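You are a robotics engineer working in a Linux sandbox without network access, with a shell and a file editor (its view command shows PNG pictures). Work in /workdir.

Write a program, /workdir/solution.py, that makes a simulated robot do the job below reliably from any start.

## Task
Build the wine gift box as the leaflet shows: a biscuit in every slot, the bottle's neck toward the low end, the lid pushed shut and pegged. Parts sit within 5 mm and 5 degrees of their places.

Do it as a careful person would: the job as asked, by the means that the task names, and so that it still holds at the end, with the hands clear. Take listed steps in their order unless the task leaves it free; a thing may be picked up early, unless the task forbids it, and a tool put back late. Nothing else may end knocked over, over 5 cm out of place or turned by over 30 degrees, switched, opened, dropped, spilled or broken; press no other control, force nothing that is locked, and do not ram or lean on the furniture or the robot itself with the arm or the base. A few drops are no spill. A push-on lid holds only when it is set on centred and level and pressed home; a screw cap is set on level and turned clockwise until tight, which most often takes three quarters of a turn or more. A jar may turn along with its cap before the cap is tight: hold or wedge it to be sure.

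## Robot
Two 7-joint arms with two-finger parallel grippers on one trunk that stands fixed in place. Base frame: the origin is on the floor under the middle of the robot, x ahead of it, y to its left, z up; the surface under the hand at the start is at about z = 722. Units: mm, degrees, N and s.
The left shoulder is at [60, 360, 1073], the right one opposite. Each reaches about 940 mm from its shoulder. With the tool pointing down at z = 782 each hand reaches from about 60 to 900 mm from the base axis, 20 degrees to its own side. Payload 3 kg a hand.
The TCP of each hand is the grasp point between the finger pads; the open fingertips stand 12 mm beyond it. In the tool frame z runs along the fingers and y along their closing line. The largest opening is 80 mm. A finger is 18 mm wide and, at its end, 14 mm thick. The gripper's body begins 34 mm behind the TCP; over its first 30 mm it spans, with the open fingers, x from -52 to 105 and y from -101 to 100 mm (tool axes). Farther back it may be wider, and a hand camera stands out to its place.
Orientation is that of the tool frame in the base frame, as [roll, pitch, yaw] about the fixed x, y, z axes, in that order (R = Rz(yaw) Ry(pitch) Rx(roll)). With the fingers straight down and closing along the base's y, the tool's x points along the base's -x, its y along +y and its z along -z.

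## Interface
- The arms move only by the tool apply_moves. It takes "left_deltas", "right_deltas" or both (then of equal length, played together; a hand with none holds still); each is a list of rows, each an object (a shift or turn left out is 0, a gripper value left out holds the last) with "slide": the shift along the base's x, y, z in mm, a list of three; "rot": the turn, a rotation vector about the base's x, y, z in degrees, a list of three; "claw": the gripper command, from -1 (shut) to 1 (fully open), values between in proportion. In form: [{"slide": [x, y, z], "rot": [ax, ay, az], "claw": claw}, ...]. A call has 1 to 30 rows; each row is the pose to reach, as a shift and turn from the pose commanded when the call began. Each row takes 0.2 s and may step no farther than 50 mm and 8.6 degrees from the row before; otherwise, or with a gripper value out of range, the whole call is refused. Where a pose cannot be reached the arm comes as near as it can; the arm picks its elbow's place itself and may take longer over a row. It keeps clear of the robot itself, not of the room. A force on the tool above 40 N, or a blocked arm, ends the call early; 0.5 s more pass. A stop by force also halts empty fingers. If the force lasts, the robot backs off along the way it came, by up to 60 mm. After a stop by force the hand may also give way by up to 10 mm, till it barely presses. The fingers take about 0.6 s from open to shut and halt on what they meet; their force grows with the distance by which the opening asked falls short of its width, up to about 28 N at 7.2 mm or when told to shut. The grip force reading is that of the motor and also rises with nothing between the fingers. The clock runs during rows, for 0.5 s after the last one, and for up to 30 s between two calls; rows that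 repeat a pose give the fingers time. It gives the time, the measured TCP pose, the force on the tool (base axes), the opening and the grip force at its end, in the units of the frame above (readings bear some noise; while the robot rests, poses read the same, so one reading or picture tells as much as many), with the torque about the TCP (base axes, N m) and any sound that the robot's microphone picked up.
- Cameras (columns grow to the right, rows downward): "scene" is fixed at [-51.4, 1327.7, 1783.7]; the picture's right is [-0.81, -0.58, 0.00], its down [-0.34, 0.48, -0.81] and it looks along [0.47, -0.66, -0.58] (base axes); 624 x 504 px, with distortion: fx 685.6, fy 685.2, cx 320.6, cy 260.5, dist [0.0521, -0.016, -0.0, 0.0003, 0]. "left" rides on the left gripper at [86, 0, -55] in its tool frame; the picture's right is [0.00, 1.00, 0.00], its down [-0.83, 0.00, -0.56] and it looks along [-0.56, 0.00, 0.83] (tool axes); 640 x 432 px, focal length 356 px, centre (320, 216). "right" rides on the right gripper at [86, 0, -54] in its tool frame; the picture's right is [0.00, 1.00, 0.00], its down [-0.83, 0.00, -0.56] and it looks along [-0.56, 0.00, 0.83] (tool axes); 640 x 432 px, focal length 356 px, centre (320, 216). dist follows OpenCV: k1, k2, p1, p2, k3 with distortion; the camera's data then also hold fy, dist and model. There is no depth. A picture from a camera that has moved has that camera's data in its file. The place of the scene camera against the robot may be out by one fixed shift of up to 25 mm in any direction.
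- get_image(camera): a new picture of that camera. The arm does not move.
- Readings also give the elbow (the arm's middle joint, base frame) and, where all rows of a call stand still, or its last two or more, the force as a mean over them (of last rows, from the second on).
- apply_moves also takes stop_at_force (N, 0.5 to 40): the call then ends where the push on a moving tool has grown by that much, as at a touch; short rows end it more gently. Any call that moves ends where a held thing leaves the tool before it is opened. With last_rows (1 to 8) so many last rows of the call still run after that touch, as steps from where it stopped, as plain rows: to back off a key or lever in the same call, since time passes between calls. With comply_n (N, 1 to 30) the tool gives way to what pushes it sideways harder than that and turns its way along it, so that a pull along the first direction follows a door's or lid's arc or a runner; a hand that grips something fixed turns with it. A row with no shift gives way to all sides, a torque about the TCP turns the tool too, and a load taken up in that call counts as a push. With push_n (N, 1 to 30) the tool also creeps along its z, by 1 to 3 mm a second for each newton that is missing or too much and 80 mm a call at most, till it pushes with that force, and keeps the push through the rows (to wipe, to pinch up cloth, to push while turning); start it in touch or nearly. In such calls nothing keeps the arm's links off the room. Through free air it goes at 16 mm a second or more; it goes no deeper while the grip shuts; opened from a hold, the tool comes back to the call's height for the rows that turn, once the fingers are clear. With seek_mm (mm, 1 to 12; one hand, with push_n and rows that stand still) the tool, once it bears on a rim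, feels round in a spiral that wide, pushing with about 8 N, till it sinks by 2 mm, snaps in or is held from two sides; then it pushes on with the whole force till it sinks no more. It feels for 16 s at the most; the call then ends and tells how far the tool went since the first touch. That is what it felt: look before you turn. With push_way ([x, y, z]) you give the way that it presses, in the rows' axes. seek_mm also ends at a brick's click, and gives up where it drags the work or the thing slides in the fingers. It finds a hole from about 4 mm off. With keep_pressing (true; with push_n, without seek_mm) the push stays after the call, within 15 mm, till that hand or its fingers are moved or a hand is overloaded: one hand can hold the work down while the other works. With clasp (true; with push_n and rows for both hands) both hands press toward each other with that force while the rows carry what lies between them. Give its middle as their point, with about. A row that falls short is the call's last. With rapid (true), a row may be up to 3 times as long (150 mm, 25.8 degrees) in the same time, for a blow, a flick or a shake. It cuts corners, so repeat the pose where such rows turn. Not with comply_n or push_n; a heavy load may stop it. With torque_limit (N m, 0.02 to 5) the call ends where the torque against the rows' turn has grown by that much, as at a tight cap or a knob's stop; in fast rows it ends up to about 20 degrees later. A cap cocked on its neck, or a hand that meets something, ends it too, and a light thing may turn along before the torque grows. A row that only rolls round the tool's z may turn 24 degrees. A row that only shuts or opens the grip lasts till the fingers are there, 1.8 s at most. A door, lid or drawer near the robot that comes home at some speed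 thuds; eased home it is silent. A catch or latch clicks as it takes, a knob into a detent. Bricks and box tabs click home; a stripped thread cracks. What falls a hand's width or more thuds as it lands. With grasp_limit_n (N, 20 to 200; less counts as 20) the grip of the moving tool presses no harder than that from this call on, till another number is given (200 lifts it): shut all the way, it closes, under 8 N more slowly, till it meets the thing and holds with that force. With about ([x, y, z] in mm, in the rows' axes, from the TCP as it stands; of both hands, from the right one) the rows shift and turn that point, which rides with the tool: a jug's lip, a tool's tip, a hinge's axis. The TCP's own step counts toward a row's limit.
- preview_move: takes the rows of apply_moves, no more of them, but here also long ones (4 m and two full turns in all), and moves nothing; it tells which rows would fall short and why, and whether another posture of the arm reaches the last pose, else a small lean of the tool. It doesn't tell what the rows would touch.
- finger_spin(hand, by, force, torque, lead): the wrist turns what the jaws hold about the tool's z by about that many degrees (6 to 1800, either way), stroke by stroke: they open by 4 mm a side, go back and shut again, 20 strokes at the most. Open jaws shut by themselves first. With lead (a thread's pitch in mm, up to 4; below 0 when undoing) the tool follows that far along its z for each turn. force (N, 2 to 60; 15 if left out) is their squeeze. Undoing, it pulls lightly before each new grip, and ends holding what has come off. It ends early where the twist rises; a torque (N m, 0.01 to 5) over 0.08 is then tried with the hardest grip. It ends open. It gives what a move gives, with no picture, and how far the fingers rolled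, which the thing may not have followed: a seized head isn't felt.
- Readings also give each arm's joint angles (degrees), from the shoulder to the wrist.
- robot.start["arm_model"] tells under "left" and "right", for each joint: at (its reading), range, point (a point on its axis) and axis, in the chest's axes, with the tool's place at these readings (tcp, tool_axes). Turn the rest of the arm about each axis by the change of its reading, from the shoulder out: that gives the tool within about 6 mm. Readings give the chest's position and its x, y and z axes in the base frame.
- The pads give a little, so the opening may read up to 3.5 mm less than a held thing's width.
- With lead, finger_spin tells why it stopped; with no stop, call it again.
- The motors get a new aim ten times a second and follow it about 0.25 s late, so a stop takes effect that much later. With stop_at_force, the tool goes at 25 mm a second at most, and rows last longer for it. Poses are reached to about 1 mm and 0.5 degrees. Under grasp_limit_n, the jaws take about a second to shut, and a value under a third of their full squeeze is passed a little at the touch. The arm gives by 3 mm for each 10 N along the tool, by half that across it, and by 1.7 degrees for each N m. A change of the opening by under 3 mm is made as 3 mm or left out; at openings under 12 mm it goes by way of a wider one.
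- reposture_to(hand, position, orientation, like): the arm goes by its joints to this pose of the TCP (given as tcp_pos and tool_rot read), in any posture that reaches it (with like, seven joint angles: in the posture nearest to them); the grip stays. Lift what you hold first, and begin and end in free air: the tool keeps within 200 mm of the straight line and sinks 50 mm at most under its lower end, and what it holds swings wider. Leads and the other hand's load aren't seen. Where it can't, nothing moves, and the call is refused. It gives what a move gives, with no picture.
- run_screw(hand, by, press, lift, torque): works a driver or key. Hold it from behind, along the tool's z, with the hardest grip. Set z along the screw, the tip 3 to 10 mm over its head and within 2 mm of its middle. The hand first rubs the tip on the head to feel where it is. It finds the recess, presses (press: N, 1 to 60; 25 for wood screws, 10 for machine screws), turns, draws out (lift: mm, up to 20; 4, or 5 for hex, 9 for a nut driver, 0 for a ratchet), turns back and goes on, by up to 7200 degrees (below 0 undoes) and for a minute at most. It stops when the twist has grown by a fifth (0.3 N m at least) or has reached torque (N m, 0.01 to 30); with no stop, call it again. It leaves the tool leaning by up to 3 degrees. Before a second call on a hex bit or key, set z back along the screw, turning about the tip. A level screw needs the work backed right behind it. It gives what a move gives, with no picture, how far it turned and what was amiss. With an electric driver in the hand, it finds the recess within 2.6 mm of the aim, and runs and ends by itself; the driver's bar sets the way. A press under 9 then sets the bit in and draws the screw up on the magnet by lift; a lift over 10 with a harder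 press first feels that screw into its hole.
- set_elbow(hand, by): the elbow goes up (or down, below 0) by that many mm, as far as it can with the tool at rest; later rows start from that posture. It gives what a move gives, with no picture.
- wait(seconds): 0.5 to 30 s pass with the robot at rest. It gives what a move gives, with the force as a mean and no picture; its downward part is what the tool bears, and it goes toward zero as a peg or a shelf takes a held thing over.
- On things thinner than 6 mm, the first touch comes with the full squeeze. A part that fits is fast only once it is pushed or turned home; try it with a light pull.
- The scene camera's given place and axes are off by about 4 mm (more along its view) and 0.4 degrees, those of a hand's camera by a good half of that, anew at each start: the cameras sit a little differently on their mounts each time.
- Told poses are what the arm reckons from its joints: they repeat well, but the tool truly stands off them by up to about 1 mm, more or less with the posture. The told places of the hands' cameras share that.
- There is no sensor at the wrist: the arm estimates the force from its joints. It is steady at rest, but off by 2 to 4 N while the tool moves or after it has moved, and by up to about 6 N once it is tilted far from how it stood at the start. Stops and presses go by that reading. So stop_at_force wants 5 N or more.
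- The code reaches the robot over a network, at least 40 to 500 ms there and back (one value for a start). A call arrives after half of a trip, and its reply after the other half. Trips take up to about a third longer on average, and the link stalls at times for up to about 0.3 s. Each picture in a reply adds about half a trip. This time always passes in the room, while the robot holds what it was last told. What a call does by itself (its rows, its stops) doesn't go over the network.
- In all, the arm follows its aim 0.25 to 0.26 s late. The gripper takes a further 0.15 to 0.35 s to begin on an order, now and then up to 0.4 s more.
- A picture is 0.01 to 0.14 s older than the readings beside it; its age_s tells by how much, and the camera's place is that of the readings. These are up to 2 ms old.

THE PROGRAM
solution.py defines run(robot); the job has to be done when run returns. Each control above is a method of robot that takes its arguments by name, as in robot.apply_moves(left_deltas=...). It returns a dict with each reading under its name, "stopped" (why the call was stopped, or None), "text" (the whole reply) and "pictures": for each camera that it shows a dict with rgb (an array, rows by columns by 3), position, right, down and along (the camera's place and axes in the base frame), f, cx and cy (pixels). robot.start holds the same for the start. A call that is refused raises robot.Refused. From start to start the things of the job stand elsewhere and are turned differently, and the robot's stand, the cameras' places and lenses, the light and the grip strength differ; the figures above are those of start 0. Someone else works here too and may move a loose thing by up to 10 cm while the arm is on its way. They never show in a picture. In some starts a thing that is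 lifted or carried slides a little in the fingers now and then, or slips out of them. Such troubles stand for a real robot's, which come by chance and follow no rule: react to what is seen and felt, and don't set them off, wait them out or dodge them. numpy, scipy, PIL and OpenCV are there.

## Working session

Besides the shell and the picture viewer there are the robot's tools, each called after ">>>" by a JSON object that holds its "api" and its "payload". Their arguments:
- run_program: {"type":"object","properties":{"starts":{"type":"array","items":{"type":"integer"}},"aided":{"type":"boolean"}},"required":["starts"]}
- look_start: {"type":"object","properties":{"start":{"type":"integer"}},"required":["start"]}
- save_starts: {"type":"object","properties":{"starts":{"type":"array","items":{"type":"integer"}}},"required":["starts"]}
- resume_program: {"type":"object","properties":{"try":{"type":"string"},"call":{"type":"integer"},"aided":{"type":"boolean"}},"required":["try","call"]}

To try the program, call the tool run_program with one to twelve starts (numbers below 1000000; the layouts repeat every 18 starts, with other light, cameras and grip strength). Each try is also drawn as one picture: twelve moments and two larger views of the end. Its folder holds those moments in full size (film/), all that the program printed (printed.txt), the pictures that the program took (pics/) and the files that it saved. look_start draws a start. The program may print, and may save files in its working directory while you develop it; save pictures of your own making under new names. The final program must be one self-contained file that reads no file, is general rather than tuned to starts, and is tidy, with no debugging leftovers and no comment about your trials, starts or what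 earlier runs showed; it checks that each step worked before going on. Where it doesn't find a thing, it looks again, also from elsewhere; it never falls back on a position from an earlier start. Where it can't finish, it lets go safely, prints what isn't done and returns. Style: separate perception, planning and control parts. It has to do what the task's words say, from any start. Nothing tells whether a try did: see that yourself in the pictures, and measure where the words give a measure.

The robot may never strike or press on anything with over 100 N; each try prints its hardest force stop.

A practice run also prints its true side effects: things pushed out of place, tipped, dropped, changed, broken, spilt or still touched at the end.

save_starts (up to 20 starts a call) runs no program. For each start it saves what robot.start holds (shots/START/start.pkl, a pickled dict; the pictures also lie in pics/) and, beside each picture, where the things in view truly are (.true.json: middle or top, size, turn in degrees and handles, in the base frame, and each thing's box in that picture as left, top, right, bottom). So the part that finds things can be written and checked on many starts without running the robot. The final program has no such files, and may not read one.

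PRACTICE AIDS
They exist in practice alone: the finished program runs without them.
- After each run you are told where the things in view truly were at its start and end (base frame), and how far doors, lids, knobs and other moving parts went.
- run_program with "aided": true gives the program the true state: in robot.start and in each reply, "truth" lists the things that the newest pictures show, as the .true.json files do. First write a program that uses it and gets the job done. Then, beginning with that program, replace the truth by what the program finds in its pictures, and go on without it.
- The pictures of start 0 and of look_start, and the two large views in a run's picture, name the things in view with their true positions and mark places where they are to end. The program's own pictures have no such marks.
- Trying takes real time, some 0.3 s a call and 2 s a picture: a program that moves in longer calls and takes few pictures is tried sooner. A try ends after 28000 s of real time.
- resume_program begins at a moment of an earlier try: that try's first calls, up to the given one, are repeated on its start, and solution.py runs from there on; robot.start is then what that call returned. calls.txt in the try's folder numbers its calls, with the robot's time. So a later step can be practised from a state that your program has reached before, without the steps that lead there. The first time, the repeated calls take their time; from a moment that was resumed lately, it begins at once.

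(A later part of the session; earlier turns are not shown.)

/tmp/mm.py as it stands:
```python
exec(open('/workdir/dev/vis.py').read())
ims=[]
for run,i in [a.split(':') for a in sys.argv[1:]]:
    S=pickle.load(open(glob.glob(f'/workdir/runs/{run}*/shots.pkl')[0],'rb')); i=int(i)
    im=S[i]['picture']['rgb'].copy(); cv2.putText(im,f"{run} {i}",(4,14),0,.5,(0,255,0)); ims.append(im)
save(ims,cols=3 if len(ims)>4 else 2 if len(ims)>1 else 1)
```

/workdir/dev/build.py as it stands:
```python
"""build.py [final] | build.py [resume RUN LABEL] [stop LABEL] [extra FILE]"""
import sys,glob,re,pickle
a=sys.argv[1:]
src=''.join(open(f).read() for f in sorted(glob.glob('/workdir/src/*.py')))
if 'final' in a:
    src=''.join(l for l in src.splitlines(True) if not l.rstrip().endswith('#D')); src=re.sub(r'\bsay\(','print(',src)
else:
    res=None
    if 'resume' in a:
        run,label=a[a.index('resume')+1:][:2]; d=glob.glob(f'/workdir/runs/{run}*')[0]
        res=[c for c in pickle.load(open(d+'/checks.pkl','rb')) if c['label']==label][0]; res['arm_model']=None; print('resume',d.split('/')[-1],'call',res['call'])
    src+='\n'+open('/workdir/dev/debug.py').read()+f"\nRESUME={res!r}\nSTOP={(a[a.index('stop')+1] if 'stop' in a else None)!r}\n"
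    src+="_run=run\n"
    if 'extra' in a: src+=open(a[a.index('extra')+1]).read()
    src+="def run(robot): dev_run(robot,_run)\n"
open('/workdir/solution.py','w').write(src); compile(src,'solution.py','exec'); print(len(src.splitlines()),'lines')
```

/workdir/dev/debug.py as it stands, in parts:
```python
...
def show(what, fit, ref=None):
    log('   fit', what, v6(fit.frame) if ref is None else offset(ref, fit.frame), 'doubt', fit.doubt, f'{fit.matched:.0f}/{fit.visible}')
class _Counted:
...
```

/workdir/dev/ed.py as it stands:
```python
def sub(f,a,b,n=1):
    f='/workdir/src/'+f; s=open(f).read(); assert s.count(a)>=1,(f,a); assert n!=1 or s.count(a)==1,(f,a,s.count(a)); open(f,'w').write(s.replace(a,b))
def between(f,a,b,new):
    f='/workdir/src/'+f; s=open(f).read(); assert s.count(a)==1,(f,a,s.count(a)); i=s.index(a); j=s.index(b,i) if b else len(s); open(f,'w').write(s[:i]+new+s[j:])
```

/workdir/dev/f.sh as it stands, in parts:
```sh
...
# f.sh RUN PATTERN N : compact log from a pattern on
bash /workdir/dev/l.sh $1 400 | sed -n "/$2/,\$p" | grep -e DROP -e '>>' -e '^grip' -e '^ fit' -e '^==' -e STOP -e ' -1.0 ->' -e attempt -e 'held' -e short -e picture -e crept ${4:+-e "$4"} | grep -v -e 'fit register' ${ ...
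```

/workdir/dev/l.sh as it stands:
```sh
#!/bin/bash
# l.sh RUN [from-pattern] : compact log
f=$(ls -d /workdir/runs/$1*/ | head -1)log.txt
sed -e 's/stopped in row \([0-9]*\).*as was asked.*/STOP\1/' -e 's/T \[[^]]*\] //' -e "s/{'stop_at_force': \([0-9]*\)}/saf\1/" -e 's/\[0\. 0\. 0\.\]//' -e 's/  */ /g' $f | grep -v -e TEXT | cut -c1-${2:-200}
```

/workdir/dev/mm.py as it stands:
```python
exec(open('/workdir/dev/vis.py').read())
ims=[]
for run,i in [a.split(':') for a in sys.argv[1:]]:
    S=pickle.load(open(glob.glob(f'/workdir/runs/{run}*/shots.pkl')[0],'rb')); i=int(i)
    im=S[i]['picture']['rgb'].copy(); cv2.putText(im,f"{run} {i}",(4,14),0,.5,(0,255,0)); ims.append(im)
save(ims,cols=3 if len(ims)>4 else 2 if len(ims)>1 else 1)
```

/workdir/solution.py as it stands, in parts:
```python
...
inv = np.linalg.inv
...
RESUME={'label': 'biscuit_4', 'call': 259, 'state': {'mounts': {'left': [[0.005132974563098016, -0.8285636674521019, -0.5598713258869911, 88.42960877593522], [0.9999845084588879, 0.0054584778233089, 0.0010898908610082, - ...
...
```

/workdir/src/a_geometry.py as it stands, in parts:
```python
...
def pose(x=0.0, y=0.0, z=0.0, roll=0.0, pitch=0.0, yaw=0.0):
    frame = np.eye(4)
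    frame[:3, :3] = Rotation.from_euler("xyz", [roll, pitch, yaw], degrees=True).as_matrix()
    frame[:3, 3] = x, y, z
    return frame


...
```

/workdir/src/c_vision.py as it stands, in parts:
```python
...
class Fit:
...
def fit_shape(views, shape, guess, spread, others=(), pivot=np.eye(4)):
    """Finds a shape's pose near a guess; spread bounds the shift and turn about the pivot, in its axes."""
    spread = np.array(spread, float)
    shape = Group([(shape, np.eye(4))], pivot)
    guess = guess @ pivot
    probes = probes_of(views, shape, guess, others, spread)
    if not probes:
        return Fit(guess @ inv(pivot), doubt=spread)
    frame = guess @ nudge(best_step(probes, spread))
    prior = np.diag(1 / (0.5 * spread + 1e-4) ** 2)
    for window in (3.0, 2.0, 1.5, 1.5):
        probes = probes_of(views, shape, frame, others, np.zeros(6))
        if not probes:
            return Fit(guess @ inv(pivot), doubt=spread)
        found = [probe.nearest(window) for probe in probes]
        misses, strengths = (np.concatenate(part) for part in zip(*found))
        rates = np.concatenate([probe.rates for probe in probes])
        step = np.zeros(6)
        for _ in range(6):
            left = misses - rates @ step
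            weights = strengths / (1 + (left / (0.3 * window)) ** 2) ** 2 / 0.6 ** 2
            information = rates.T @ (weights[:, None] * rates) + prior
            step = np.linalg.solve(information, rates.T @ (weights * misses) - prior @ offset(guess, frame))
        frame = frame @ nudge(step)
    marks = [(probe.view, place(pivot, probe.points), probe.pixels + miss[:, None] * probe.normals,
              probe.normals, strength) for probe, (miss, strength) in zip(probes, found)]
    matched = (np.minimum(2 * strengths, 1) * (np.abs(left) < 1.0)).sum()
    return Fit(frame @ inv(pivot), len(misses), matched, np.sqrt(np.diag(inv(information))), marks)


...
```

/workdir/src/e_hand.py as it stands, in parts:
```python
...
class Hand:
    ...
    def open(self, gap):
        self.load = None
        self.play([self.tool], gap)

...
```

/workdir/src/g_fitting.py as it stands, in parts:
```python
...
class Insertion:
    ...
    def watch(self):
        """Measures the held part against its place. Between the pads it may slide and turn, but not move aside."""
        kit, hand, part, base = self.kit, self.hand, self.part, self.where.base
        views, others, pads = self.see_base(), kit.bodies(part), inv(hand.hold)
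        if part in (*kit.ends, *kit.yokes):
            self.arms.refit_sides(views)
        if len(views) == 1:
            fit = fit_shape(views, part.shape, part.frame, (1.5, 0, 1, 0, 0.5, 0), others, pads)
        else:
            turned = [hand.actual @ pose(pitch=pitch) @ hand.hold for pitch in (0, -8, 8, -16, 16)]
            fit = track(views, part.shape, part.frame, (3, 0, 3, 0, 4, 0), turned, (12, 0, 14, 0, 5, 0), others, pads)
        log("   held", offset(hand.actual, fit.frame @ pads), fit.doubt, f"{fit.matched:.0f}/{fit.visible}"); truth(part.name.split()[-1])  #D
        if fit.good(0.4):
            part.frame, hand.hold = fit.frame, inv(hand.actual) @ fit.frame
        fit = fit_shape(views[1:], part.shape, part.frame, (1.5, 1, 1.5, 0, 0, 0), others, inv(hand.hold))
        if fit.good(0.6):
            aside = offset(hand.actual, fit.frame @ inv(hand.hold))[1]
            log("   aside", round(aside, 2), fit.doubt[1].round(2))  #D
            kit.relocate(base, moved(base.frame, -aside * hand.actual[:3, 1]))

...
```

>>> {"api": "resume_program", "payload": {"try": "029_start59", "call": 159, "aided": true}}

```text
start 59: the program ran to its end; ended at 761 s after 119 calls; force stops 0; side effects: none; picture: runs/033_start59/film.png
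truly, at the start (base frame, mm): beech biscuit middle [675.0, 305.0, 749.0], turned 0.0 degrees; beech biscuit middle [675.0, 271.0, 749.0], turned 0.0 degrees; beech biscuit middle [675.0, 237.0, 749.0], turned 0.0 degrees; beech biscuit middle [675.0, 203.0, 749.0], turned 0.0 degrees; beech biscuit middle [675.0, 169.0, 749.0], turned 0.0 degrees; beech biscuit middle [675.0, 135.0, 749.0], turned 0.0 degrees; trimmed box side middle [725.0, 384.0, 779.0], turned 0.0 degrees; trimmed box side middle [725.0, 439.0, 779.0], turned 0.0 degrees; tall box end middle [650.0, 498.0, 779.0], turned 0.0 degrees; low box end middle [800.0, 498.0, 771.0], turned 0.0 degrees; walnut body yoke middle [650.0, 555.0, 754.0], turned 0.0 degrees; walnut neck yoke middle [800.0, 555.0, 761.0], turned 0.0 degrees; small wine bottle middle [725.0, -25.0, 769.0], turned 0.0 degrees; thin pine lid middle [725.0, -145.0, 759.0], turned 0.0 degrees; red lid peg middle [594.0, 239.0, 750.0], turned -139.0 degrees
truly, at the end (base frame, mm): beech biscuit middle [675.0, 305.0, 749.0], turned 0.0 degrees; beech biscuit middle [675.0, 271.0, 749.0], turned 0.0 degrees; beech biscuit middle [675.0, 237.0, 749.0], turned 0.0 degrees; beech biscuit middle [675.0, 203.0, 749.0], turned 0.0 degrees; beech biscuit middle [709.0, 439.0, 736.0], turned -2.0 degrees; beech biscuit middle [828.0, 104.0, 751.0], turned 89.0 degrees; trimmed box side middle [680.0, 669.0, 767.0], turned 0.0 degrees; trimmed box side middle [679.0, 738.0, 767.0], turned 0.0 degrees; tall box end middle [677.0, 810.0, 767.0], turned 0.0 degrees; low box end middle [800.0, 498.0, 771.0], turned 0.0 degrees; walnut body yoke middle [650.0, 555.0, 754.0], turned 0.0 degrees; walnut neck yoke middle [800.0, 555.0, 761.0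], turned 0.0 degrees; small wine bottle middle [725.0, -25.0, 769.0], turned 0.0 degrees; thin pine lid middle [725.0, -145.0, 759.0], turned 0.0 degrees; red lid peg middle [594.0, 239.0, 750.0], turned -139.0 degrees; gift box parts board middle [725.0, 190.0, 743.0], turned -90.0 degrees
Trying again: there is no way to take the biscuit 2.
Trying again: the biscuit 2 is not where it was thought to be.
Trying again: the biscuit 2 is not where it was thought to be.
Trying again: the biscuit 2 is not where it was thought to be.
Trying again: the biscuit 2 is not where it was thought to be.
Trying again: the biscuit 2 is not where it was thought to be.
Stopped: the biscuit 2 could not be put in its place. Not done: biscuit_2, biscuit_3, biscuit_4, biscuit_5, biscuit_6, far_side, near_side, tall_end, low_end, body_yoke, neck_yoke, bottle, start_lid, shut_lid, peg, last_check.
real 806 calls 278 pictures 23
```

```bash
cd /workdir; cat > /tmp/x57.py <<'E'
RESUME['state']['parts']['biscuit 5']=(pose(772,345,745).tolist(),False); RESUME['call']=288
E
python3 dev/build.py resume 029_start57 biscuit_4 stop biscuit_5 extra /tmp/x57.py
```

```text
resume 029_start57 call 228
2028 lines
```

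>>> {"api": "resume_program", "payload": {"try": "029_start57", "call": 288, "aided": true}}

```text
start 57: the program ran to its end; ended at 643 s after 53 calls; force stops 0; side effects: none; picture: runs/034_start57/film.png
truly, at the start (base frame, mm): beech biscuit middle [675.0, 305.0, 749.0], turned 0.0 degrees; beech biscuit middle [675.0, 271.0, 749.0], turned 0.0 degrees; beech biscuit middle [675.0, 237.0, 749.0], turned 0.0 degrees; beech biscuit middle [675.0, 203.0, 749.0], turned 0.0 degrees; beech biscuit middle [675.0, 169.0, 749.0], turned 0.0 degrees; beech biscuit middle [675.0, 135.0, 749.0], turned 0.0 degrees; trimmed box side middle [725.0, 384.0, 779.0], turned 0.0 degrees; trimmed box side middle [725.0, 439.0, 779.0], turned 0.0 degrees; tall box end middle [650.0, 498.0, 779.0], turned 0.0 degrees; low box end middle [800.0, 498.0, 771.0], turned 0.0 degrees; walnut body yoke middle [650.0, 555.0, 754.0], turned 0.0 degrees; walnut neck yoke middle [800.0, 555.0, 761.0], turned 0.0 degrees; small wine bottle middle [725.0, -25.0, 769.0], turned 0.0 degrees; thin pine lid middle [725.0, -145.0, 759.0], turned 0.0 degrees; red lid peg middle [566.0, 148.0, 750.0], turned -95.0 degrees; gift box parts board middle [725.0, 190.0, 743.0], turned -90.0 degrees
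truly, at the end (base frame, mm): beech biscuit middle [675.0, 305.0, 749.0], turned 0.0 degrees; beech biscuit middle [774.0, 325.0, 751.0], turned -179.0 degrees; beech biscuit middle [828.0, 276.0, 751.0], turned 91.0 degrees; beech biscuit middle [723.0, 104.0, 751.0], turned -89.0 degrees; beech biscuit middle [778.0, 54.0, 751.0], turned 1.0 degrees; beech biscuit middle [830.0, 106.0, 751.0], turned -89.0 degrees; trimmed box side middle [680.0, 669.0, 767.0], turned 0.0 degrees; trimmed box side middle [725.0, 438.0, 779.0], turned 0.0 degrees; tall box end middle [650.0, 498.0, 779.0], turned 0.0 degrees; low box end middle [800.0, 498.0, 771.0], turned 0.0 degrees; walnut body yoke middle [650.0, 555.0, 754.0], turned 0.0 degrees; walnut neck yoke middle [800.0, 555.0, 761.0], turned 0.0 degrees; small wine bottle middle [725.0, -25.0, 769.0], turned 0.0 degrees; thin pine lid middle [725.0, -145.0, 759.0], turned 0.0 degrees; red lid peg middle [566.0, 148.0, 750.0], turned -95.0 degrees; slotted box bottom middle [776.0, 190.0, 743.0], turned -89.0 degrees
Trying again: there is no way to take the biscuit 5.
real 486 calls 341 pictures 9
```

```bash
cd /workdir; cat > /tmp/x61.py <<'E'
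RESUME['state']['parts']['biscuit 5']=(pose(776,360,745).tolist(),False); RESUME['call']=293
E
python3 dev/build.py resume 029_start61 biscuit_4 stop biscuit_5 extra /tmp/x61.py
```

```text
resume 029_start61 call 259
2028 lines
```

>>> {"api": "resume_program", "payload": {"try": "029_start61", "call": 293, "aided": true}}

```text
start 61: the program ran to its end; ended at 675 s after 56 calls; force stops 0; side effects: none; picture: runs/035_start61/film.png
truly, at the start (base frame, mm): beech biscuit middle [675.0, 305.0, 749.0], turned 0.0 degrees; beech biscuit middle [675.0, 271.0, 749.0], turned 0.0 degrees; beech biscuit middle [675.0, 237.0, 749.0], turned 0.0 degrees; beech biscuit middle [675.0, 203.0, 749.0], turned 0.0 degrees; beech biscuit middle [675.0, 169.0, 749.0], turned 0.0 degrees; beech biscuit middle [675.0, 135.0, 749.0], turned 0.0 degrees; trimmed box side middle [725.0, 384.0, 779.0], turned 0.0 degrees; trimmed box side middle [725.0, 439.0, 779.0], turned 0.0 degrees; tall box end middle [650.0, 498.0, 779.0], turned 0.0 degrees; low box end middle [800.0, 498.0, 771.0], turned 0.0 degrees; walnut body yoke middle [650.0, 555.0, 754.0], turned 0.0 degrees; walnut neck yoke middle [800.0, 555.0, 761.0], turned 0.0 degrees; small wine bottle middle [725.0, -25.0, 769.0], turned 0.0 degrees; thin pine lid middle [725.0, -145.0, 759.0], turned 0.0 degrees; red lid peg middle [560.0, 193.0, 738.0], turned -136.0 degrees; gift box parts board middle [725.0, 190.0, 743.0], turned -90.0 degrees
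truly, at the end (base frame, mm): beech biscuit middle [675.0, 305.0, 749.0], turned 0.0 degrees; beech biscuit middle [776.0, 360.0, 741.0], turned -2.0 degrees; beech biscuit middle [831.0, 274.0, 751.0], turned 90.0 degrees; beech biscuit middle [725.0, 104.0, 751.0], turned -90.0 degrees; beech biscuit middle [779.0, 53.0, 751.0], turned 180.0 degrees; beech biscuit middle [832.0, 103.0, 751.0], turned 90.0 degrees; trimmed box side middle [725.0, 439.0, 779.0], turned 0.0 degrees; tall box end middle [650.0, 498.0, 779.0], turned 0.0 degrees; low box end middle [800.0, 498.0, 771.0], turned 0.0 degrees; walnut body yoke middle [650.0, 555.0, 754.0], turned 0.0 degrees; walnut neck yoke middle [800.0, 555.0, 761.0], turned 0.0 degrees; small wine bottle middle [725.0, -25.0, 769.0], turned 0.0 degrees; thin pine lid middle [725.0, -145.0, 759.0], turned 0.0 degrees; red lid peg middle [560.0, 193.0, 738.0], turned -136.0 degrees; gift box parts board middle [725.0, 190.0, 743.0], turned -90.0 degrees
Trying again: there is no way to take the biscuit 5.
Trying again: the biscuit 5 is not where it was thought to be.
Trying again: the biscuit 5 is not where it was thought to be.
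Trying again: the biscuit 5 is not where it was thought to be.
Trying again: the biscuit 5 is not where it was thought to be.
Trying again: the biscuit 5 is not where it was thought to be.
Stopped: the biscuit 5 could not be put in its place. Not done: biscuit_5, biscuit_6, far_side, near_side, tall_end, low_end, body_yoke, neck_yoke, bottle, start_lid, shut_lid, peg, last_check.
real 536 calls 349 pictures 16
```

```bash
cd /workdir; bash dev/l.sh 033_start59 600 | grep -A14 -m1 "^grip biscuit 2" | grep -v "fingers \[" | sed -e 's/ doubt \[[^]]*\]//; s/ q4,7.*STOP/ STOP/; s/ q4,7.*//; s/(675, [0-9]*, 749, 0, 2) //g' | cut -c1-170; python3 - <<'E'
import pickle
for r in ('033_start59','035_start61'):
    S=pickle.load(open(f'/workdir/runs/{r}/shots.pkl','rb')); print(r,[(i,s['tool'][:3,3].round().astype(int).tolist()) for i,s in enumerate(S)][-7:])
E
```

```text
grip biscuit 2 [708.63 438.92 746.32 0.48 0.67 88.56] [636.74 657.52 822.21 89.82 90. 0. ]
#212 t549.0 l n9 [ 29.53 50.18 -165.86] [-1.47 0.97 31.64] 0.95 -> [708.4 438.5 781. ] lag [-0.2 -0.4 -0.3] [179.6 -0.6 -91.4] F [-1.2 -1.3 0.8] gap 79.9 0.0
#213 picture 10 left
 fit biscuit 2 [ 0.13 -0.35 0.1 -0. -0. 0.13] 20/20
 truth (709, 439, 736, -2, 90) (828, 104, 751, 89, 177)
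#214 t550.5 l n2 [ 0.35 0.12 -18.9 ] [0. 0. 0.13] -> [708.7 438.9 761.9] lag [-0.3 -0.1 -0.5] [179.6 -0.6 -91.4] F [-2.1 1.1 0. ] gap 79.9 0.0
#215 t552.5 l n6 [ 0. 0. -16.] [ 0. 0. -0.] saf12 -> [709.8 438.9 755.6] lag [ 0.8 -0.1 -0. ] [179.5 -0.5 -91.4] F [-0.4 1.4 0.2] gap 79.9 0.0 STOP6
#216 t553.5 l n1 [0. 0. 0.] 0.95 -> [709.7 439. 755.7] lag [ 0.7 -0. 0.1] [179.6 -0.6 -91.4] F [-0.5 1.3 -0.6] gap 79.9 0.1
#217 t555.2 l n5 [ 0. 0. 30.82] [ 0. 0. -0.] -> [709.1 438.5 785.9] lag [ 0.1 -0.5 -0.5] [179.6 -0.6 -91.4] F [ 0.3 -0.2 0. ] gap 79.9 0.0
>> Trying again: the biscuit 2 is not where it was thought to be.
#218 t557.2 l n6 [ 0. 0. 30.] -> [708.7 438.5 815.8] lag [-0.3 -0.5 -0.6] [179.6 -0.6 -91.4] F [0.3 0.6 0.2] gap 79.9 0.1
#220 t561.7 l n15 [-39.33 -8.22 135.01] [ -3.04 2.05 -81.71] 1.0 -> [669.3 430.7 951.1] lag [-0.4 -0.1 -0.3] [ 179.9 -3.9 -173. ] F [ 1. 1.1 -0.1] gap 79.9 0.1
#221 picture 11 left
#223 t565.6 l n11 [ 10.71 -41.76 -4.25] [ 2.73 -4.38 49.97] 1.0 -> [680.1 388.5 947.2] lag [-0.3 -0.6 0. ] [ 179.9 0.7 -123.1] F [ 0. 0.5 -0.5] gap 79.9 0.1
033_start59 [(16, [708, 439, 782]), (17, [669, 430, 952]), (18, [680, 389, 948]), (19, [708, 439, 781]), (20, [669, 430, 951]), (21, [681, 388, 947]), (22, [708, 439, 780])]
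035_start61 [(9, [739, 364, 948]), (10, [739, 320, 944]), (11, [778, 360, 781]), (12, [739, 364, 948]), (13, [739, 321, 944]), (14, [775, 359, 787]), (15, [773, 356, 787])]
```

```bash
cd /workdir; python3 dev/mm.py 033_start59:17 033_start59:18 035_start61:12 035_start61:13
```

```text
(no output)
```

View /tmp/m.png

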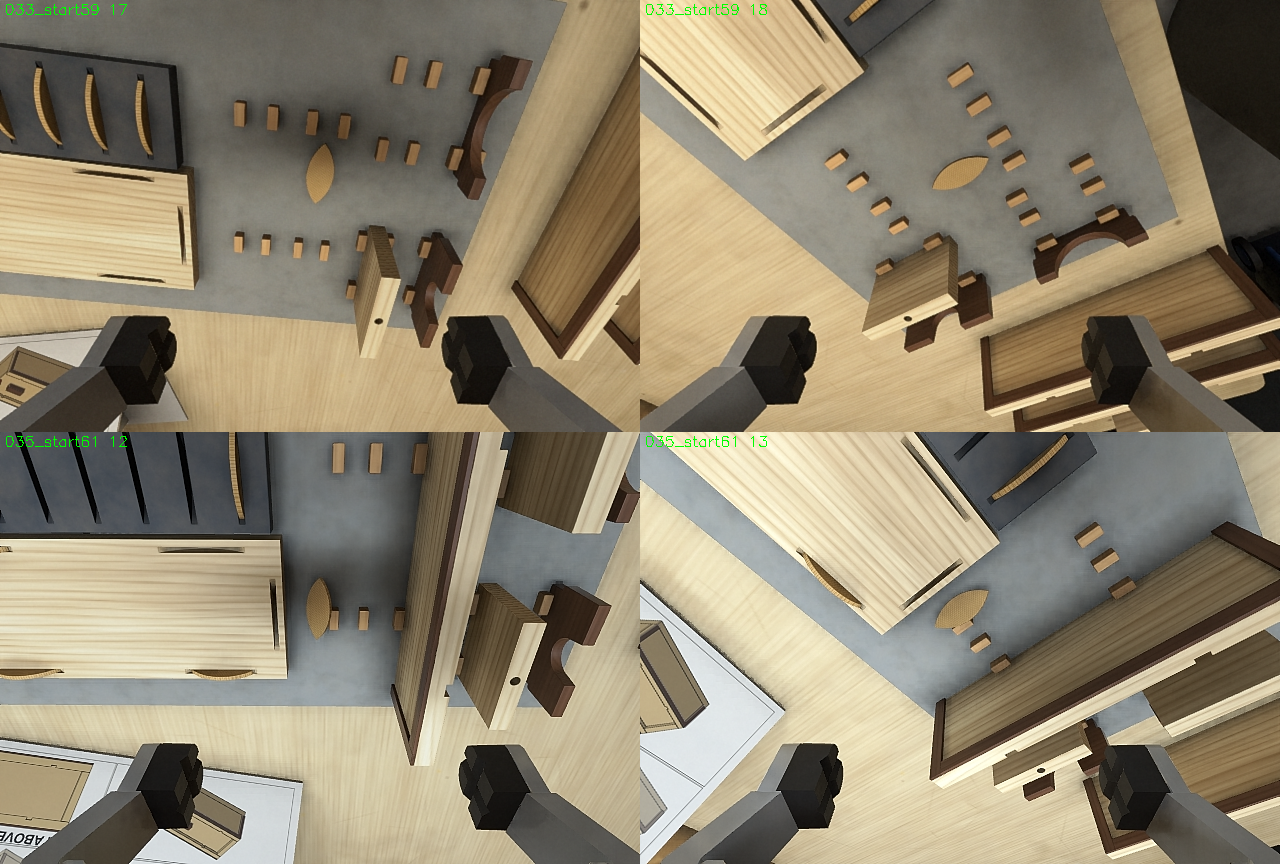

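```bash
cd /workdir; python3 dev/build.py final; awk 'length>120{print FILENAME": "FNR": "length}' solution.py; grep -n "log(\|show(\|truth\|keep(\|trace(\|say(\|open(" solution.py | grep -v "hand.open\|def open\|np.log" ; python3 - <<'E'
import ast,re,collections
s=open('/workdir/solution.py').read(); t=ast.parse(s)
names=set()
for n in ast.walk(t):
    if isinstance(n,(ast.FunctionDef,ast.ClassDef)): names.add(n.name)
    if isinstance(n,ast.alias): names.add(n.asname or n.name)
    if isinstance(n,ast.Name) and isinstance(n.ctx,ast.Store): names.add(n.id)
    if isinstance(n,ast.Attribute) and isinstance(n.ctx,ast.Store): names.add(n.attr)
c=collections.Counter(re.findall(r'\w+',s)); print('once:',[n for n in names if c[n]<2])
for f in ast.walk(t):
    if isinstance(f,ast.FunctionDef):
        st={n.id for n in ast.walk(f) if isinstance(n,ast.Name) and isinstance(n.ctx,ast.Store)}|{a.arg for a in f.args.args}
        ld={n.id for n in ast.walk(f) if isinstance(n,ast.Name) and isinstance(n.ctx,ast.Load)}
        u=st-ld-{'_','self'}
        if u: print(f.name,u)
E
grep -n "doubt" solution.py
```

```text
1921 lines
once: []
524:    doubt: np.ndarray = None
573:        return Fit(guess @ inv(pivot), doubt=spread)
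579:            return Fit(guess @ inv(pivot), doubt=spread)
```

```bash
cd /workdir; cat > /tmp/e.py <<'E'
exec(open('/workdir/dev/ed.py').read())
sub('c_vision.py','''    doubt: np.ndarray = None
''','')
sub('c_vision.py','Fit(guess @ inv(pivot), doubt=spread)','Fit(guess @ inv(pivot))',0)
sub('c_vision.py','matched, np.sqrt(np.diag(inv(information))), marks)','matched, marks)')
sub('g_fitting.py',' fit.doubt, f"',' f"')
sub('g_fitting.py',', fit.doubt[1].round(2))',')')
E
python3 /tmp/e.py; sed -i "s/ 'doubt', fit.doubt,//" dev/debug.py; grep -n doubt src/* dev/debug.py; python3 dev/build.py final; cp -r src old/src_ctx9a
sed -n 1,20p solution.py
```

```text
1920 lines
"""Builds the wine gift box: bottom, biscuits, sides, ends, yokes, bottle, lid and peg."""
from contextlib import suppress
from copy import copy, deepcopy
from dataclasses import dataclass
from functools import partial
from itertools import chain, compress, islice, product

import cv2
import numpy as np
from scipy.ndimage import (binary_opening, gaussian_filter, gaussian_filter1d, maximum_filter, maximum_filter1d,
                           uniform_filter1d)
from scipy.optimize import least_squares
from scipy.spatial.transform import Rotation

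# ======================================================================================
# Geometry: poses are 4 x 4 matrices, in mm and degrees
# ======================================================================================

X, Y, Z = np.eye(3)
inv = np.linalg.inv
```

>>> {"api": "run_program", "payload": {"starts": [100,101,102,103,104,105,106,107,108,109,110,111]}}

```text
start 100: the program ran to its end; ended at 946 s after 545 calls; force stops 0; side effects: none; picture: runs/036_start100/film.png
truly, at the start (base frame, mm): beech biscuit middle [675.0, 305.0, 749.0], turned 0.0 degrees; beech biscuit middle [675.0, 271.0, 749.0], turned 0.0 degrees; beech biscuit middle [675.0, 237.0, 749.0], turned 0.0 degrees; beech biscuit middle [675.0, 203.0, 749.0], turned 0.0 degrees; beech biscuit middle [675.0, 169.0, 749.0], turned 0.0 degrees; beech biscuit middle [675.0, 135.0, 749.0], turned 0.0 degrees; trimmed box side middle [725.0, 384.0, 779.0], turned 0.0 degrees; trimmed box side middle [725.0, 439.0, 779.0], turned 0.0 degrees; tall box end middle [650.0, 498.0, 779.0], turned 0.0 degrees; low box end middle [800.0, 498.0, 771.0], turned 0.0 degrees; walnut body yoke middle [650.0, 555.0, 754.0], turned 0.0 degrees; walnut neck yoke middle [800.0, 555.0, 761.0], turned 0.0 degrees; small wine bottle middle [725.0, -25.0, 769.0], turned 0.0 degrees; thin pine lid middle [725.0, -145.0, 759.0], turned 0.0 degrees; red lid peg middle [575.0, 131.0, 750.0], turned -133.0 degrees; gift box parts board middle [725.0, 190.0, 743.0], turned -90.0 degrees
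truly, at the end (base frame, mm): trimmed box side middle [721.0, 187.0, 797.0], turned -89.0 degrees; trimmed box side middle [832.0, 189.0, 797.0], turned 91.0 degrees; tall box end middle [775.0, 324.0, 797.0], turned 1.0 degrees; low box end middle [777.0, 53.0, 789.0], turned 1.0 degrees; thin pine lid middle [776.0, 181.0, 838.0], turned -89.0 degrees; red lid peg middle [777.0, 52.0, 834.0], turned -131.0 degrees; gift box parts board middle [725.0, 190.0, 743.0], turned -90.0 degrees
The box is built.

start 101: the program ran to its end; ended at 869 s after 514 calls; force stops 0; side effects: none; picture: runs/036_start101/film.png
truly, at the start (base frame, mm): beech biscuit middle [675.0, 305.0, 749.0], turned 0.0 degrees; beech biscuit middle [675.0, 271.0, 749.0], turned 0.0 degrees; beech biscuit middle [675.0, 237.0, 749.0], turned 0.0 degrees; beech biscuit middle [675.0, 203.0, 749.0], turned 0.0 degrees; beech biscuit middle [675.0, 169.0, 749.0], turned 0.0 degrees; beech biscuit middle [675.0, 135.0, 749.0], turned 0.0 degrees; trimmed box side middle [725.0, 384.0, 779.0], turned 0.0 degrees; trimmed box side middle [725.0, 439.0, 779.0], turned 0.0 degrees; tall box end middle [650.0, 498.0, 779.0], turned 0.0 degrees; low box end middle [800.0, 498.0, 771.0], turned 0.0 degrees; walnut body yoke middle [650.0, 555.0, 754.0], turned 0.0 degrees; walnut neck yoke middle [800.0, 555.0, 761.0], turned 0.0 degrees; small wine bottle middle [725.0, -25.0, 769.0], turned 0.0 degrees; thin pine lid middle [725.0, -145.0, 759.0], turned 0.0 degrees; red lid peg middle [571.0, 189.0, 750.0], turned 152.0 degrees; gift box parts board middle [725.0, 190.0, 743.0], turned -90.0 degrees
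truly, at the end (base frame, mm): trimmed box side middle [722.0, 191.0, 797.0], turned -90.0 degrees; trimmed box side middle [832.0, 190.0, 797.0], turned 90.0 degrees; tall box end middle [778.0, 326.0, 797.0], turned 0.0 degrees; low box end middle [777.0, 55.0, 789.0], turned 0.0 degrees; thin pine lid middle [777.0, 182.0, 838.0], turned -90.0 degrees; red lid peg middle [776.0, 55.0, 834.0], turned 151.0 degrees; gift box parts board middle [725.0, 190.0, 743.0], turned -90.0 degrees
The box is built.

start 102: the program ran to its end; ended at 1010 s after 548 calls; force stops 0; side effects: none; picture: runs/036_start102/film.png
truly, at the start (base frame, mm): beech biscuit middle [675.0, 305.0, 749.0], turned 0.0 degrees; beech biscuit middle [675.0, 271.0, 749.0], turned 0.0 degrees; beech biscuit middle [675.0, 237.0, 749.0], turned 0.0 degrees; beech biscuit middle [675.0, 203.0, 749.0], turned 0.0 degrees; beech biscuit middle [675.0, 169.0, 749.0], turned 0.0 degrees; beech biscuit middle [675.0, 135.0, 749.0], turned 0.0 degrees; trimmed box side middle [725.0, 384.0, 779.0], turned 0.0 degrees; trimmed box side middle [725.0, 439.0, 779.0], turned 0.0 degrees; tall box end middle [650.0, 498.0, 779.0], turned 0.0 degrees; low box end middle [800.0, 498.0, 771.0], turned 0.0 degrees; walnut body yoke middle [650.0, 555.0, 754.0], turned 0.0 degrees; walnut neck yoke middle [800.0, 555.0, 761.0], turned 0.0 degrees; small wine bottle middle [725.0, -25.0, 769.0], turned 0.0 degrees; thin pine lid middle [725.0, -145.0, 759.0], turned 0.0 degrees; red lid peg middle [595.0, 289.0, 750.0], turned -47.0 degrees; gift box parts board middle [725.0, 190.0, 743.0], turned -90.0 degrees
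truly, at the end (base frame, mm): trimmed box side middle [722.0, 189.0, 797.0], turned -90.0 degrees; trimmed box side middle [834.0, 190.0, 797.0], turned 90.0 degrees; tall box end middle [778.0, 325.0, 797.0], turned 0.0 degrees; low box end middle [780.0, 54.0, 789.0], turned 1.0 degrees; thin pine lid middle [779.0, 182.0, 838.0], turned -90.0 degrees; red lid peg middle [779.0, 54.0, 834.0], turned -52.0 degrees; gift box parts board middle [725.0, 190.0, 743.0], turned -90.0 degrees
The box is built.

start 103: the program ran to its end; ended at 845 s after 523 calls; force stops 0; side effects: none; picture: runs/036_start103/film.png
truly, at the start (base frame, mm): beech biscuit middle [675.0, 305.0, 749.0], turned 0.0 degrees; beech biscuit middle [675.0, 271.0, 749.0], turned 0.0 degrees; beech biscuit middle [675.0, 237.0, 749.0], turned 0.0 degrees; beech biscuit middle [675.0, 203.0, 749.0], turned 0.0 degrees; beech biscuit middle [675.0, 169.0, 749.0], turned 0.0 degrees; beech biscuit middle [675.0, 135.0, 749.0], turned 0.0 degrees; trimmed box side middle [725.0, 384.0, 779.0], turned 0.0 degrees; trimmed box side middle [725.0, 439.0, 779.0], turned 0.0 degrees; tall box end middle [650.0, 498.0, 779.0], turned 0.0 degrees; low box end middle [800.0, 498.0, 771.0], turned 0.0 degrees; walnut body yoke middle [650.0, 555.0, 754.0], turned 0.0 degrees; walnut neck yoke middle [800.0, 555.0, 761.0], turned 0.0 degrees; small wine bottle middle [725.0, -25.0, 769.0], turned 0.0 degrees; thin pine lid middle [725.0, -145.0, 759.0], turned 0.0 degrees; red lid peg middle [610.0, 72.0, 750.0], turned -28.0 degrees; gift box parts board middle [725.0, 190.0, 743.0], turned -90.0 degrees
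truly, at the end (base frame, mm): trimmed box side middle [722.0, 189.0, 797.0], turned -90.0 degrees; trimmed box side middle [832.0, 190.0, 797.0], turned 90.0 degrees; tall box end middle [777.0, 325.0, 797.0], turned 1.0 degrees; low box end middle [778.0, 54.0, 789.0], turned 1.0 degrees; thin pine lid middle [777.0, 182.0, 838.0], turned -89.0 degrees; red lid peg middle [778.0, 54.0, 834.0], turned -28.0 degrees; gift box parts board middle [725.0, 190.0, 743.0], turned -90.0 degrees
The box is built.

start 104: the program ran to its end; ended at 852 s after 513 calls; force stops 0; side effects: none; picture: runs/036_start104/film.png
truly, at the start (base frame, mm): beech biscuit middle [675.0, 305.0, 749.0], turned 0.0 degrees; beech biscuit middle [675.0, 271.0, 749.0], turned 0.0 degrees; beech biscuit middle [675.0, 237.0, 749.0], turned 0.0 degrees; beech biscuit middle [675.0, 203.0, 749.0], turned 0.0 degrees; beech biscuit middle [675.0, 169.0, 749.0], turned 0.0 degrees; beech biscuit middle [675.0, 135.0, 749.0], turned 0.0 degrees; trimmed box side middle [725.0, 384.0, 779.0], turned 0.0 degrees; trimmed box side middle [725.0, 439.0, 779.0], turned 0.0 degrees; tall box end middle [650.0, 498.0, 779.0], turned 0.0 degrees; low box end middle [800.0, 498.0, 771.0], turned 0.0 degrees; walnut body yoke middle [650.0, 555.0, 754.0], turned 0.0 degrees; walnut neck yoke middle [800.0, 555.0, 761.0], turned 0.0 degrees; small wine bottle middle [725.0, -25.0, 769.0], turned 0.0 degrees; thin pine lid middle [725.0, -145.0, 759.0], turned 0.0 degrees; red lid peg middle [596.0, 241.0, 750.0], turned 77.0 degrees; gift box parts board middle [725.0, 190.0, 743.0], turned -90.0 degrees
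truly, at the end (base frame, mm): trimmed box side middle [724.0, 190.0, 797.0], turned -90.0 degrees; trimmed box side middle [834.0, 190.0, 797.0], turned 90.0 degrees; tall box end middle [779.0, 326.0, 797.0], turned 0.0 degrees; low box end middle [779.0, 54.0, 789.0], turned 0.0 degrees; thin pine lid middle [778.0, 183.0, 838.0], turned -90.0 degrees; red lid peg middle [778.0, 55.0, 834.0], turned 77.0 degrees; gift box parts board middle [725.0, 190.0, 743.0], turned -90.0 degrees
The box is built.

start 105: the program ran to its end; ended at 1453 s after 895 calls; force stops 0; side effects: none; picture: runs/036_start105/film.png
truly, at the start (base frame, mm): beech biscuit middle [675.0, 305.0, 749.0], turned 0.0 degrees; beech biscuit middle [675.0, 271.0, 749.0], turned 0.0 degrees; beech biscuit middle [675.0, 237.0, 749.0], turned 0.0 degrees; beech biscuit middle [675.0, 203.0, 749.0], turned 0.0 degrees; beech biscuit middle [675.0, 169.0, 749.0], turned 0.0 degrees; beech biscuit middle [675.0, 135.0, 749.0], turned 0.0 degrees; trimmed box side middle [725.0, 384.0, 779.0], turned 0.0 degrees; trimmed box side middle [725.0, 439.0, 779.0], turned 0.0 degrees; tall box end middle [650.0, 498.0, 779.0], turned 0.0 degrees; low box end middle [800.0, 498.0, 771.0], turned 0.0 degrees; walnut body yoke middle [650.0, 555.0, 754.0], turned 0.0 degrees; walnut neck yoke middle [800.0, 555.0, 761.0], turned 0.0 degrees; small wine bottle middle [725.0, -25.0, 769.0], turned 0.0 degrees; thin pine lid middle [725.0, -145.0, 759.0], turned 0.0 degrees; red lid peg middle [619.0, 262.0, 750.0], turned 11.0 degrees; gift box parts board middle [725.0, 190.0, 743.0], turned -90.0 degrees
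truly, at the end (base frame, mm): trimmed box side middle [722.0, 186.0, 797.0], turned -89.0 degrees; trimmed box side middle [832.0, 189.0, 797.0], turned 91.0 degrees; tall box end middle [774.0, 322.0, 797.0], turned 2.0 degrees; low box end middle [781.0, 51.0, 789.0], turned 2.0 degrees; thin pine lid middle [777.0, 178.0, 838.0], turned -88.0 degrees; red lid peg middle [780.0, 50.0, 834.0], turned 14.0 degrees; gift box parts board middle [725.0, 190.0, 743.0], turned -90.0 degrees
Trying again: the near side does not go in.
Trying again: the near side does not go in.
The box is built.

start 106: the program ran to its end; ended at 892 s after 535 calls; force stops 0; side effects: none; picture: runs/036_start106/film.png
truly, at the start (base frame, mm): beech biscuit middle [675.0, 305.0, 749.0], turned 0.0 degrees; beech biscuit middle [675.0, 271.0, 749.0], turned 0.0 degrees; beech biscuit middle [675.0, 237.0, 749.0], turned 0.0 degrees; beech biscuit middle [675.0, 203.0, 749.0], turned 0.0 degrees; beech biscuit middle [675.0, 169.0, 749.0], turned 0.0 degrees; beech biscuit middle [675.0, 135.0, 749.0], turned 0.0 degrees; trimmed box side middle [725.0, 384.0, 779.0], turned 0.0 degrees; trimmed box side middle [725.0, 439.0, 779.0], turned 0.0 degrees; tall box end middle [650.0, 498.0, 779.0], turned 0.0 degrees; low box end middle [800.0, 498.0, 771.0], turned 0.0 degrees; walnut body yoke middle [650.0, 555.0, 754.0], turned 0.0 degrees; walnut neck yoke middle [800.0, 555.0, 761.0], turned 0.0 degrees; small wine bottle middle [725.0, -25.0, 769.0], turned 0.0 degrees; thin pine lid middle [725.0, -145.0, 759.0], turned 0.0 degrees; red lid peg middle [591.0, 281.0, 750.0], turned -87.0 degrees; plywood offcut middle [102.0, 850.0, 749.0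], turned 3.0 degrees
truly, at the end (base frame, mm): trimmed box side middle [723.0, 189.0, 797.0], turned -90.0 degrees; trimmed box side middle [833.0, 189.0, 797.0], turned 90.0 degrees; tall box end middle [778.0, 325.0, 797.0], turned 0.0 degrees; low box end middle [778.0, 54.0, 789.0], turned 0.0 degrees; thin pine lid middle [778.0, 180.0, 838.0], turned -90.0 degrees; red lid peg middle [778.0, 53.0, 834.0], turned -87.0 degrees; gift box parts board middle [725.0, 190.0, 743.0], turned -90.0 degrees
Trying again: the low end slipped out of the fingers.
The box is built.

start 107: the program ran to its end; ended at 1032 s after 653 calls; force stops 0; side effects: none; picture: runs/036_start107/film.png
truly, at the start (base frame, mm): beech biscuit middle [675.0, 305.0, 749.0], turned 0.0 degrees; beech biscuit middle [675.0, 271.0, 749.0], turned 0.0 degrees; beech biscuit middle [675.0, 237.0, 749.0], turned 0.0 degrees; beech biscuit middle [675.0, 203.0, 749.0], turned 0.0 degrees; beech biscuit middle [675.0, 169.0, 749.0], turned 0.0 degrees; beech biscuit middle [675.0, 135.0, 749.0], turned 0.0 degrees; trimmed box side middle [725.0, 384.0, 779.0], turned 0.0 degrees; trimmed box side middle [725.0, 439.0, 779.0], turned 0.0 degrees; tall box end middle [650.0, 498.0, 779.0], turned 0.0 degrees; low box end middle [800.0, 498.0, 771.0], turned 0.0 degrees; walnut body yoke middle [650.0, 555.0, 754.0], turned 0.0 degrees; walnut neck yoke middle [800.0, 555.0, 761.0], turned 0.0 degrees; small wine bottle middle [725.0, -25.0, 769.0], turned 0.0 degrees; thin pine lid middle [725.0, -145.0, 759.0], turned 0.0 degrees; red lid peg middle [681.0, 347.0, 750.0], turned 170.0 degrees; gift box parts board middle [725.0, 190.0, 743.0], turned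 -90.0 degrees
truly, at the end (base frame, mm): trimmed box side middle [723.0, 189.0, 797.0], turned -89.0 degrees; trimmed box side middle [835.0, 191.0, 797.0], turned 91.0 degrees; tall box end middle [776.0, 325.0, 797.0], turned 1.0 degrees; low box end middle [780.0, 54.0, 789.0], turned 1.0 degrees; thin pine lid middle [777.0, 181.0, 838.0], turned -89.0 degrees; red lid peg middle [780.0, 53.0, 834.0], turned 59.0 degrees; gift box parts board middle [725.0, 190.0, 743.0], turned -90.0 degrees
Trying again: the left hand was stopped: out of reach.
The box is built.

start 108: the program ran to its end; ended at 976 s after 558 calls; force stops 0; side effects: none; picture: runs/036_start108/film.png
truly, at the start (base frame, mm): beech biscuit middle [675.0, 305.0, 749.0], turned 0.0 degrees; beech biscuit middle [675.0, 271.0, 749.0], turned 0.0 degrees; beech biscuit middle [675.0, 237.0, 749.0], turned 0.0 degrees; beech biscuit middle [675.0, 203.0, 749.0], turned 0.0 degrees; beech biscuit middle [675.0, 169.0, 749.0], turned 0.0 degrees; beech biscuit middle [675.0, 135.0, 749.0], turned 0.0 degrees; trimmed box side middle [725.0, 384.0, 779.0], turned 0.0 degrees; trimmed box side middle [725.0, 439.0, 779.0], turned 0.0 degrees; tall box end middle [650.0, 498.0, 779.0], turned 0.0 degrees; low box end middle [800.0, 498.0, 771.0], turned 0.0 degrees; walnut body yoke middle [650.0, 555.0, 754.0], turned 0.0 degrees; walnut neck yoke middle [800.0, 555.0, 761.0], turned 0.0 degrees; small wine bottle middle [725.0, -25.0, 769.0], turned 0.0 degrees; thin pine lid middle [725.0, -145.0, 759.0], turned 0.0 degrees; red lid peg middle [673.0, 56.0, 750.0], turned 46.0 degrees
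truly, at the end (base frame, mm): trimmed box side middle [723.0, 190.0, 797.0], turned -90.0 degrees; trimmed box side middle [834.0, 189.0, 797.0], turned 90.0 degrees; tall box end middle [779.0, 325.0, 797.0], turned 0.0 degrees; low box end middle [778.0, 54.0, 789.0], turned 0.0 degrees; thin pine lid middle [778.0, 183.0, 838.0], turned -90.0 degrees; red lid peg middle [779.0, 55.0, 834.0], turned 46.0 degrees; gift box parts board middle [725.0, 190.0, 743.0], turned -90.0 degrees
Trying again: the lid slipped out of the fingers.
The box is built.

start 109: the program ran to its end; ended at 734 s after 431 calls; force stops 0; side effects: none; picture: runs/036_start109/film.png
truly, at the start (base frame, mm): beech biscuit middle [675.0, 305.0, 749.0], turned 0.0 degrees; beech biscuit middle [675.0, 271.0, 749.0], turned 0.0 degrees; beech biscuit middle [675.0, 237.0, 749.0], turned 0.0 degrees; beech biscuit middle [675.0, 203.0, 749.0], turned 0.0 degrees; beech biscuit middle [675.0, 169.0, 749.0], turned 0.0 degrees; beech biscuit middle [675.0, 135.0, 749.0], turned 0.0 degrees; trimmed box side middle [725.0, 384.0, 779.0], turned 0.0 degrees; trimmed box side middle [725.0, 439.0, 779.0], turned 0.0 degrees; tall box end middle [650.0, 498.0, 779.0], turned 0.0 degrees; low box end middle [800.0, 498.0, 771.0], turned 0.0 degrees; walnut body yoke middle [650.0, 555.0, 754.0], turned 0.0 degrees; walnut neck yoke middle [800.0, 555.0, 761.0], turned 0.0 degrees; small wine bottle middle [725.0, -25.0, 769.0], turned 0.0 degrees; thin pine lid middle [725.0, -145.0, 759.0], turned 0.0 degrees; red lid peg middle [569.0, 295.0, 750.0], turned 144.0 degrees; gift box parts board middle [725.0, 190.0, 743.0], turned -90.0 degrees
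truly, at the end (base frame, mm): trimmed box side middle [723.0, 191.0, 797.0], turned -90.0 degrees; trimmed box side middle [833.0, 190.0, 797.0], turned 90.0 degrees; tall box end middle [779.0, 326.0, 797.0], turned 0.0 degrees; low box end middle [779.0, 55.0, 789.0], turned 0.0 degrees; walnut body yoke middle [778.0, 263.0, 772.0], turned -1.0 degrees; walnut neck yoke middle [793.0, 463.0, 748.0], turned 2.0 degrees; small wine bottle middle [725.0, -25.0, 769.0], turned 0.0 degrees; thin pine lid middle [725.0, -145.0, 759.0], turned 0.0 degrees; red lid peg middle [569.0, 295.0, 750.0], turned 144.0 degrees; gift box parts board middle [725.0, 190.0, 743.0], turned -90.0 degrees
Trying again: the biscuit 6 slipped out of the fingers.
Trying again: the neck yoke slipped out of the fingers.
Trying again: there is no way to take the neck yoke.
Trying again: there is no way to take the neck yoke.
Trying again: there is no way to take the neck yoke.
Trying again: there is no way to take the neck yoke.
Trying again: there is no way to take the neck yoke.
Stopped: the neck yoke could not be put in its place. Not done: neck yoke, bottle, start lid, shut lid, peg, last check.

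start 110: the program ran to its end; ended at 901 s after 531 calls; force stops 0; side effects: none; picture: runs/036_start110/film.png
truly, at the start (base frame, mm): beech biscuit middle [675.0, 305.0, 749.0], turned 0.0 degrees; beech biscuit middle [675.0, 271.0, 749.0], turned 0.0 degrees; beech biscuit middle [675.0, 237.0, 749.0], turned 0.0 degrees; beech biscuit middle [675.0, 203.0, 749.0], turned 0.0 degrees; beech biscuit middle [675.0, 169.0, 749.0], turned 0.0 degrees; beech biscuit middle [675.0, 135.0, 749.0], turned 0.0 degrees; trimmed box side middle [725.0, 384.0, 779.0], turned 0.0 degrees; trimmed box side middle [725.0, 439.0, 779.0], turned 0.0 degrees; tall box end middle [650.0, 498.0, 779.0], turned 0.0 degrees; low box end middle [800.0, 498.0, 771.0], turned 0.0 degrees; walnut body yoke middle [650.0, 555.0, 754.0], turned 0.0 degrees; walnut neck yoke middle [800.0, 555.0, 761.0], turned 0.0 degrees; small wine bottle middle [725.0, -25.0, 769.0], turned 0.0 degrees; thin pine lid middle [725.0, -145.0, 759.0], turned 0.0 degrees; red lid peg middle [883.0, 151.0, 750.0], turned 0.0 degrees; gift box parts board middle [725.0, 190.0, 743.0], turned -90.0 degrees
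truly, at the end (base frame, mm): trimmed box side middle [722.0, 190.0, 797.0], turned -90.0 degrees; trimmed box side middle [832.0, 189.0, 797.0], turned 90.0 degrees; tall box end middle [776.0, 325.0, 797.0], turned 0.0 degrees; low box end middle [777.0, 54.0, 789.0], turned 0.0 degrees; thin pine lid middle [776.0, 182.0, 838.0], turned -90.0 degrees; red lid peg middle [778.0, 54.0, 834.0], turned -150.0 degrees; gift box parts board middle [725.0, 190.0, 743.0], turned -90.0 degrees
The box is built.

start 111: the program ran to its end; ended at 913 s after 527 calls; force stops 0; side effects: none; picture: runs/036_start111/film.png
truly, at the start (base frame, mm): beech biscuit middle [675.0, 305.0, 749.0], turned 0.0 degrees; beech biscuit middle [675.0, 271.0, 749.0], turned 0.0 degrees; beech biscuit middle [675.0, 237.0, 749.0], turned 0.0 degrees; beech biscuit middle [675.0, 203.0, 749.0], turned 0.0 degrees; beech biscuit middle [675.0, 169.0, 749.0], turned 0.0 degrees; beech biscuit middle [675.0, 135.0, 749.0], turned 0.0 degrees; trimmed box side middle [725.0, 384.0, 779.0], turned 0.0 degrees; trimmed box side middle [725.0, 439.0, 779.0], turned 0.0 degrees; tall box end middle [650.0, 498.0, 779.0], turned 0.0 degrees; low box end middle [800.0, 498.0, 771.0], turned 0.0 degrees; walnut body yoke middle [650.0, 555.0, 754.0], turned 0.0 degrees; walnut neck yoke middle [800.0, 555.0, 761.0], turned 0.0 degrees; small wine bottle middle [725.0, -25.0, 769.0], turned 0.0 degrees; thin pine lid middle [725.0, -145.0, 759.0], turned 0.0 degrees; red lid peg middle [566.0, 148.0, 750.0], turned -95.0 degrees; gift box parts board middle [725.0, 190.0, 743.0], turned -90.0 degrees
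truly, at the end (base frame, mm): trimmed box side middle [724.0, 189.0, 797.0], turned -90.0 degrees; trimmed box side middle [834.0, 189.0, 797.0], turned 90.0 degrees; tall box end middle [779.0, 325.0, 797.0], turned 0.0 degrees; low box end middle [780.0, 54.0, 789.0], turned 0.0 degrees; thin pine lid middle [779.0, 181.0, 838.0], turned -90.0 degrees; red lid peg middle [780.0, 53.0, 834.0], turned -96.0 degrees; gift box parts board middle [725.0, 190.0, 743.0], turned -90.0 degrees
Trying again: the near side slipped out of the fingers.
The box is built.
```

```bash
cd /workdir; cp solution.py old/final_036.py; ls runs/036_start105 runs/036_start105/pics | head -20; ls runs/036_start105/pics | wc -l; head -5 runs/036_start105/calls.txt; ls runs/036_start105/film
```

```text
runs/036_start105:
calls.txt
film
film.png
pics
printed.txt
solution.py

runs/036_start105/pics:
000_left.json
000_left.png
000_right.json
000_right.png
000_scene.json
000_scene.png
004_left.json
004_left.png
006_left.json
006_left.png
010_left.json
638
1 2.8 s apply_moves
2 5.5 s apply_moves
3 5.7 s get_image
4 9.7 s apply_moves
5 9.8 s get_image
00_0s.png
01_44s.png
02_106s.png
03_156s.png
04_249s.png
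05_343s.png
06_526s.png
07_725s.png
08_894s.png
09_1046s.png
10_1298s.png
11_1453s.png
```

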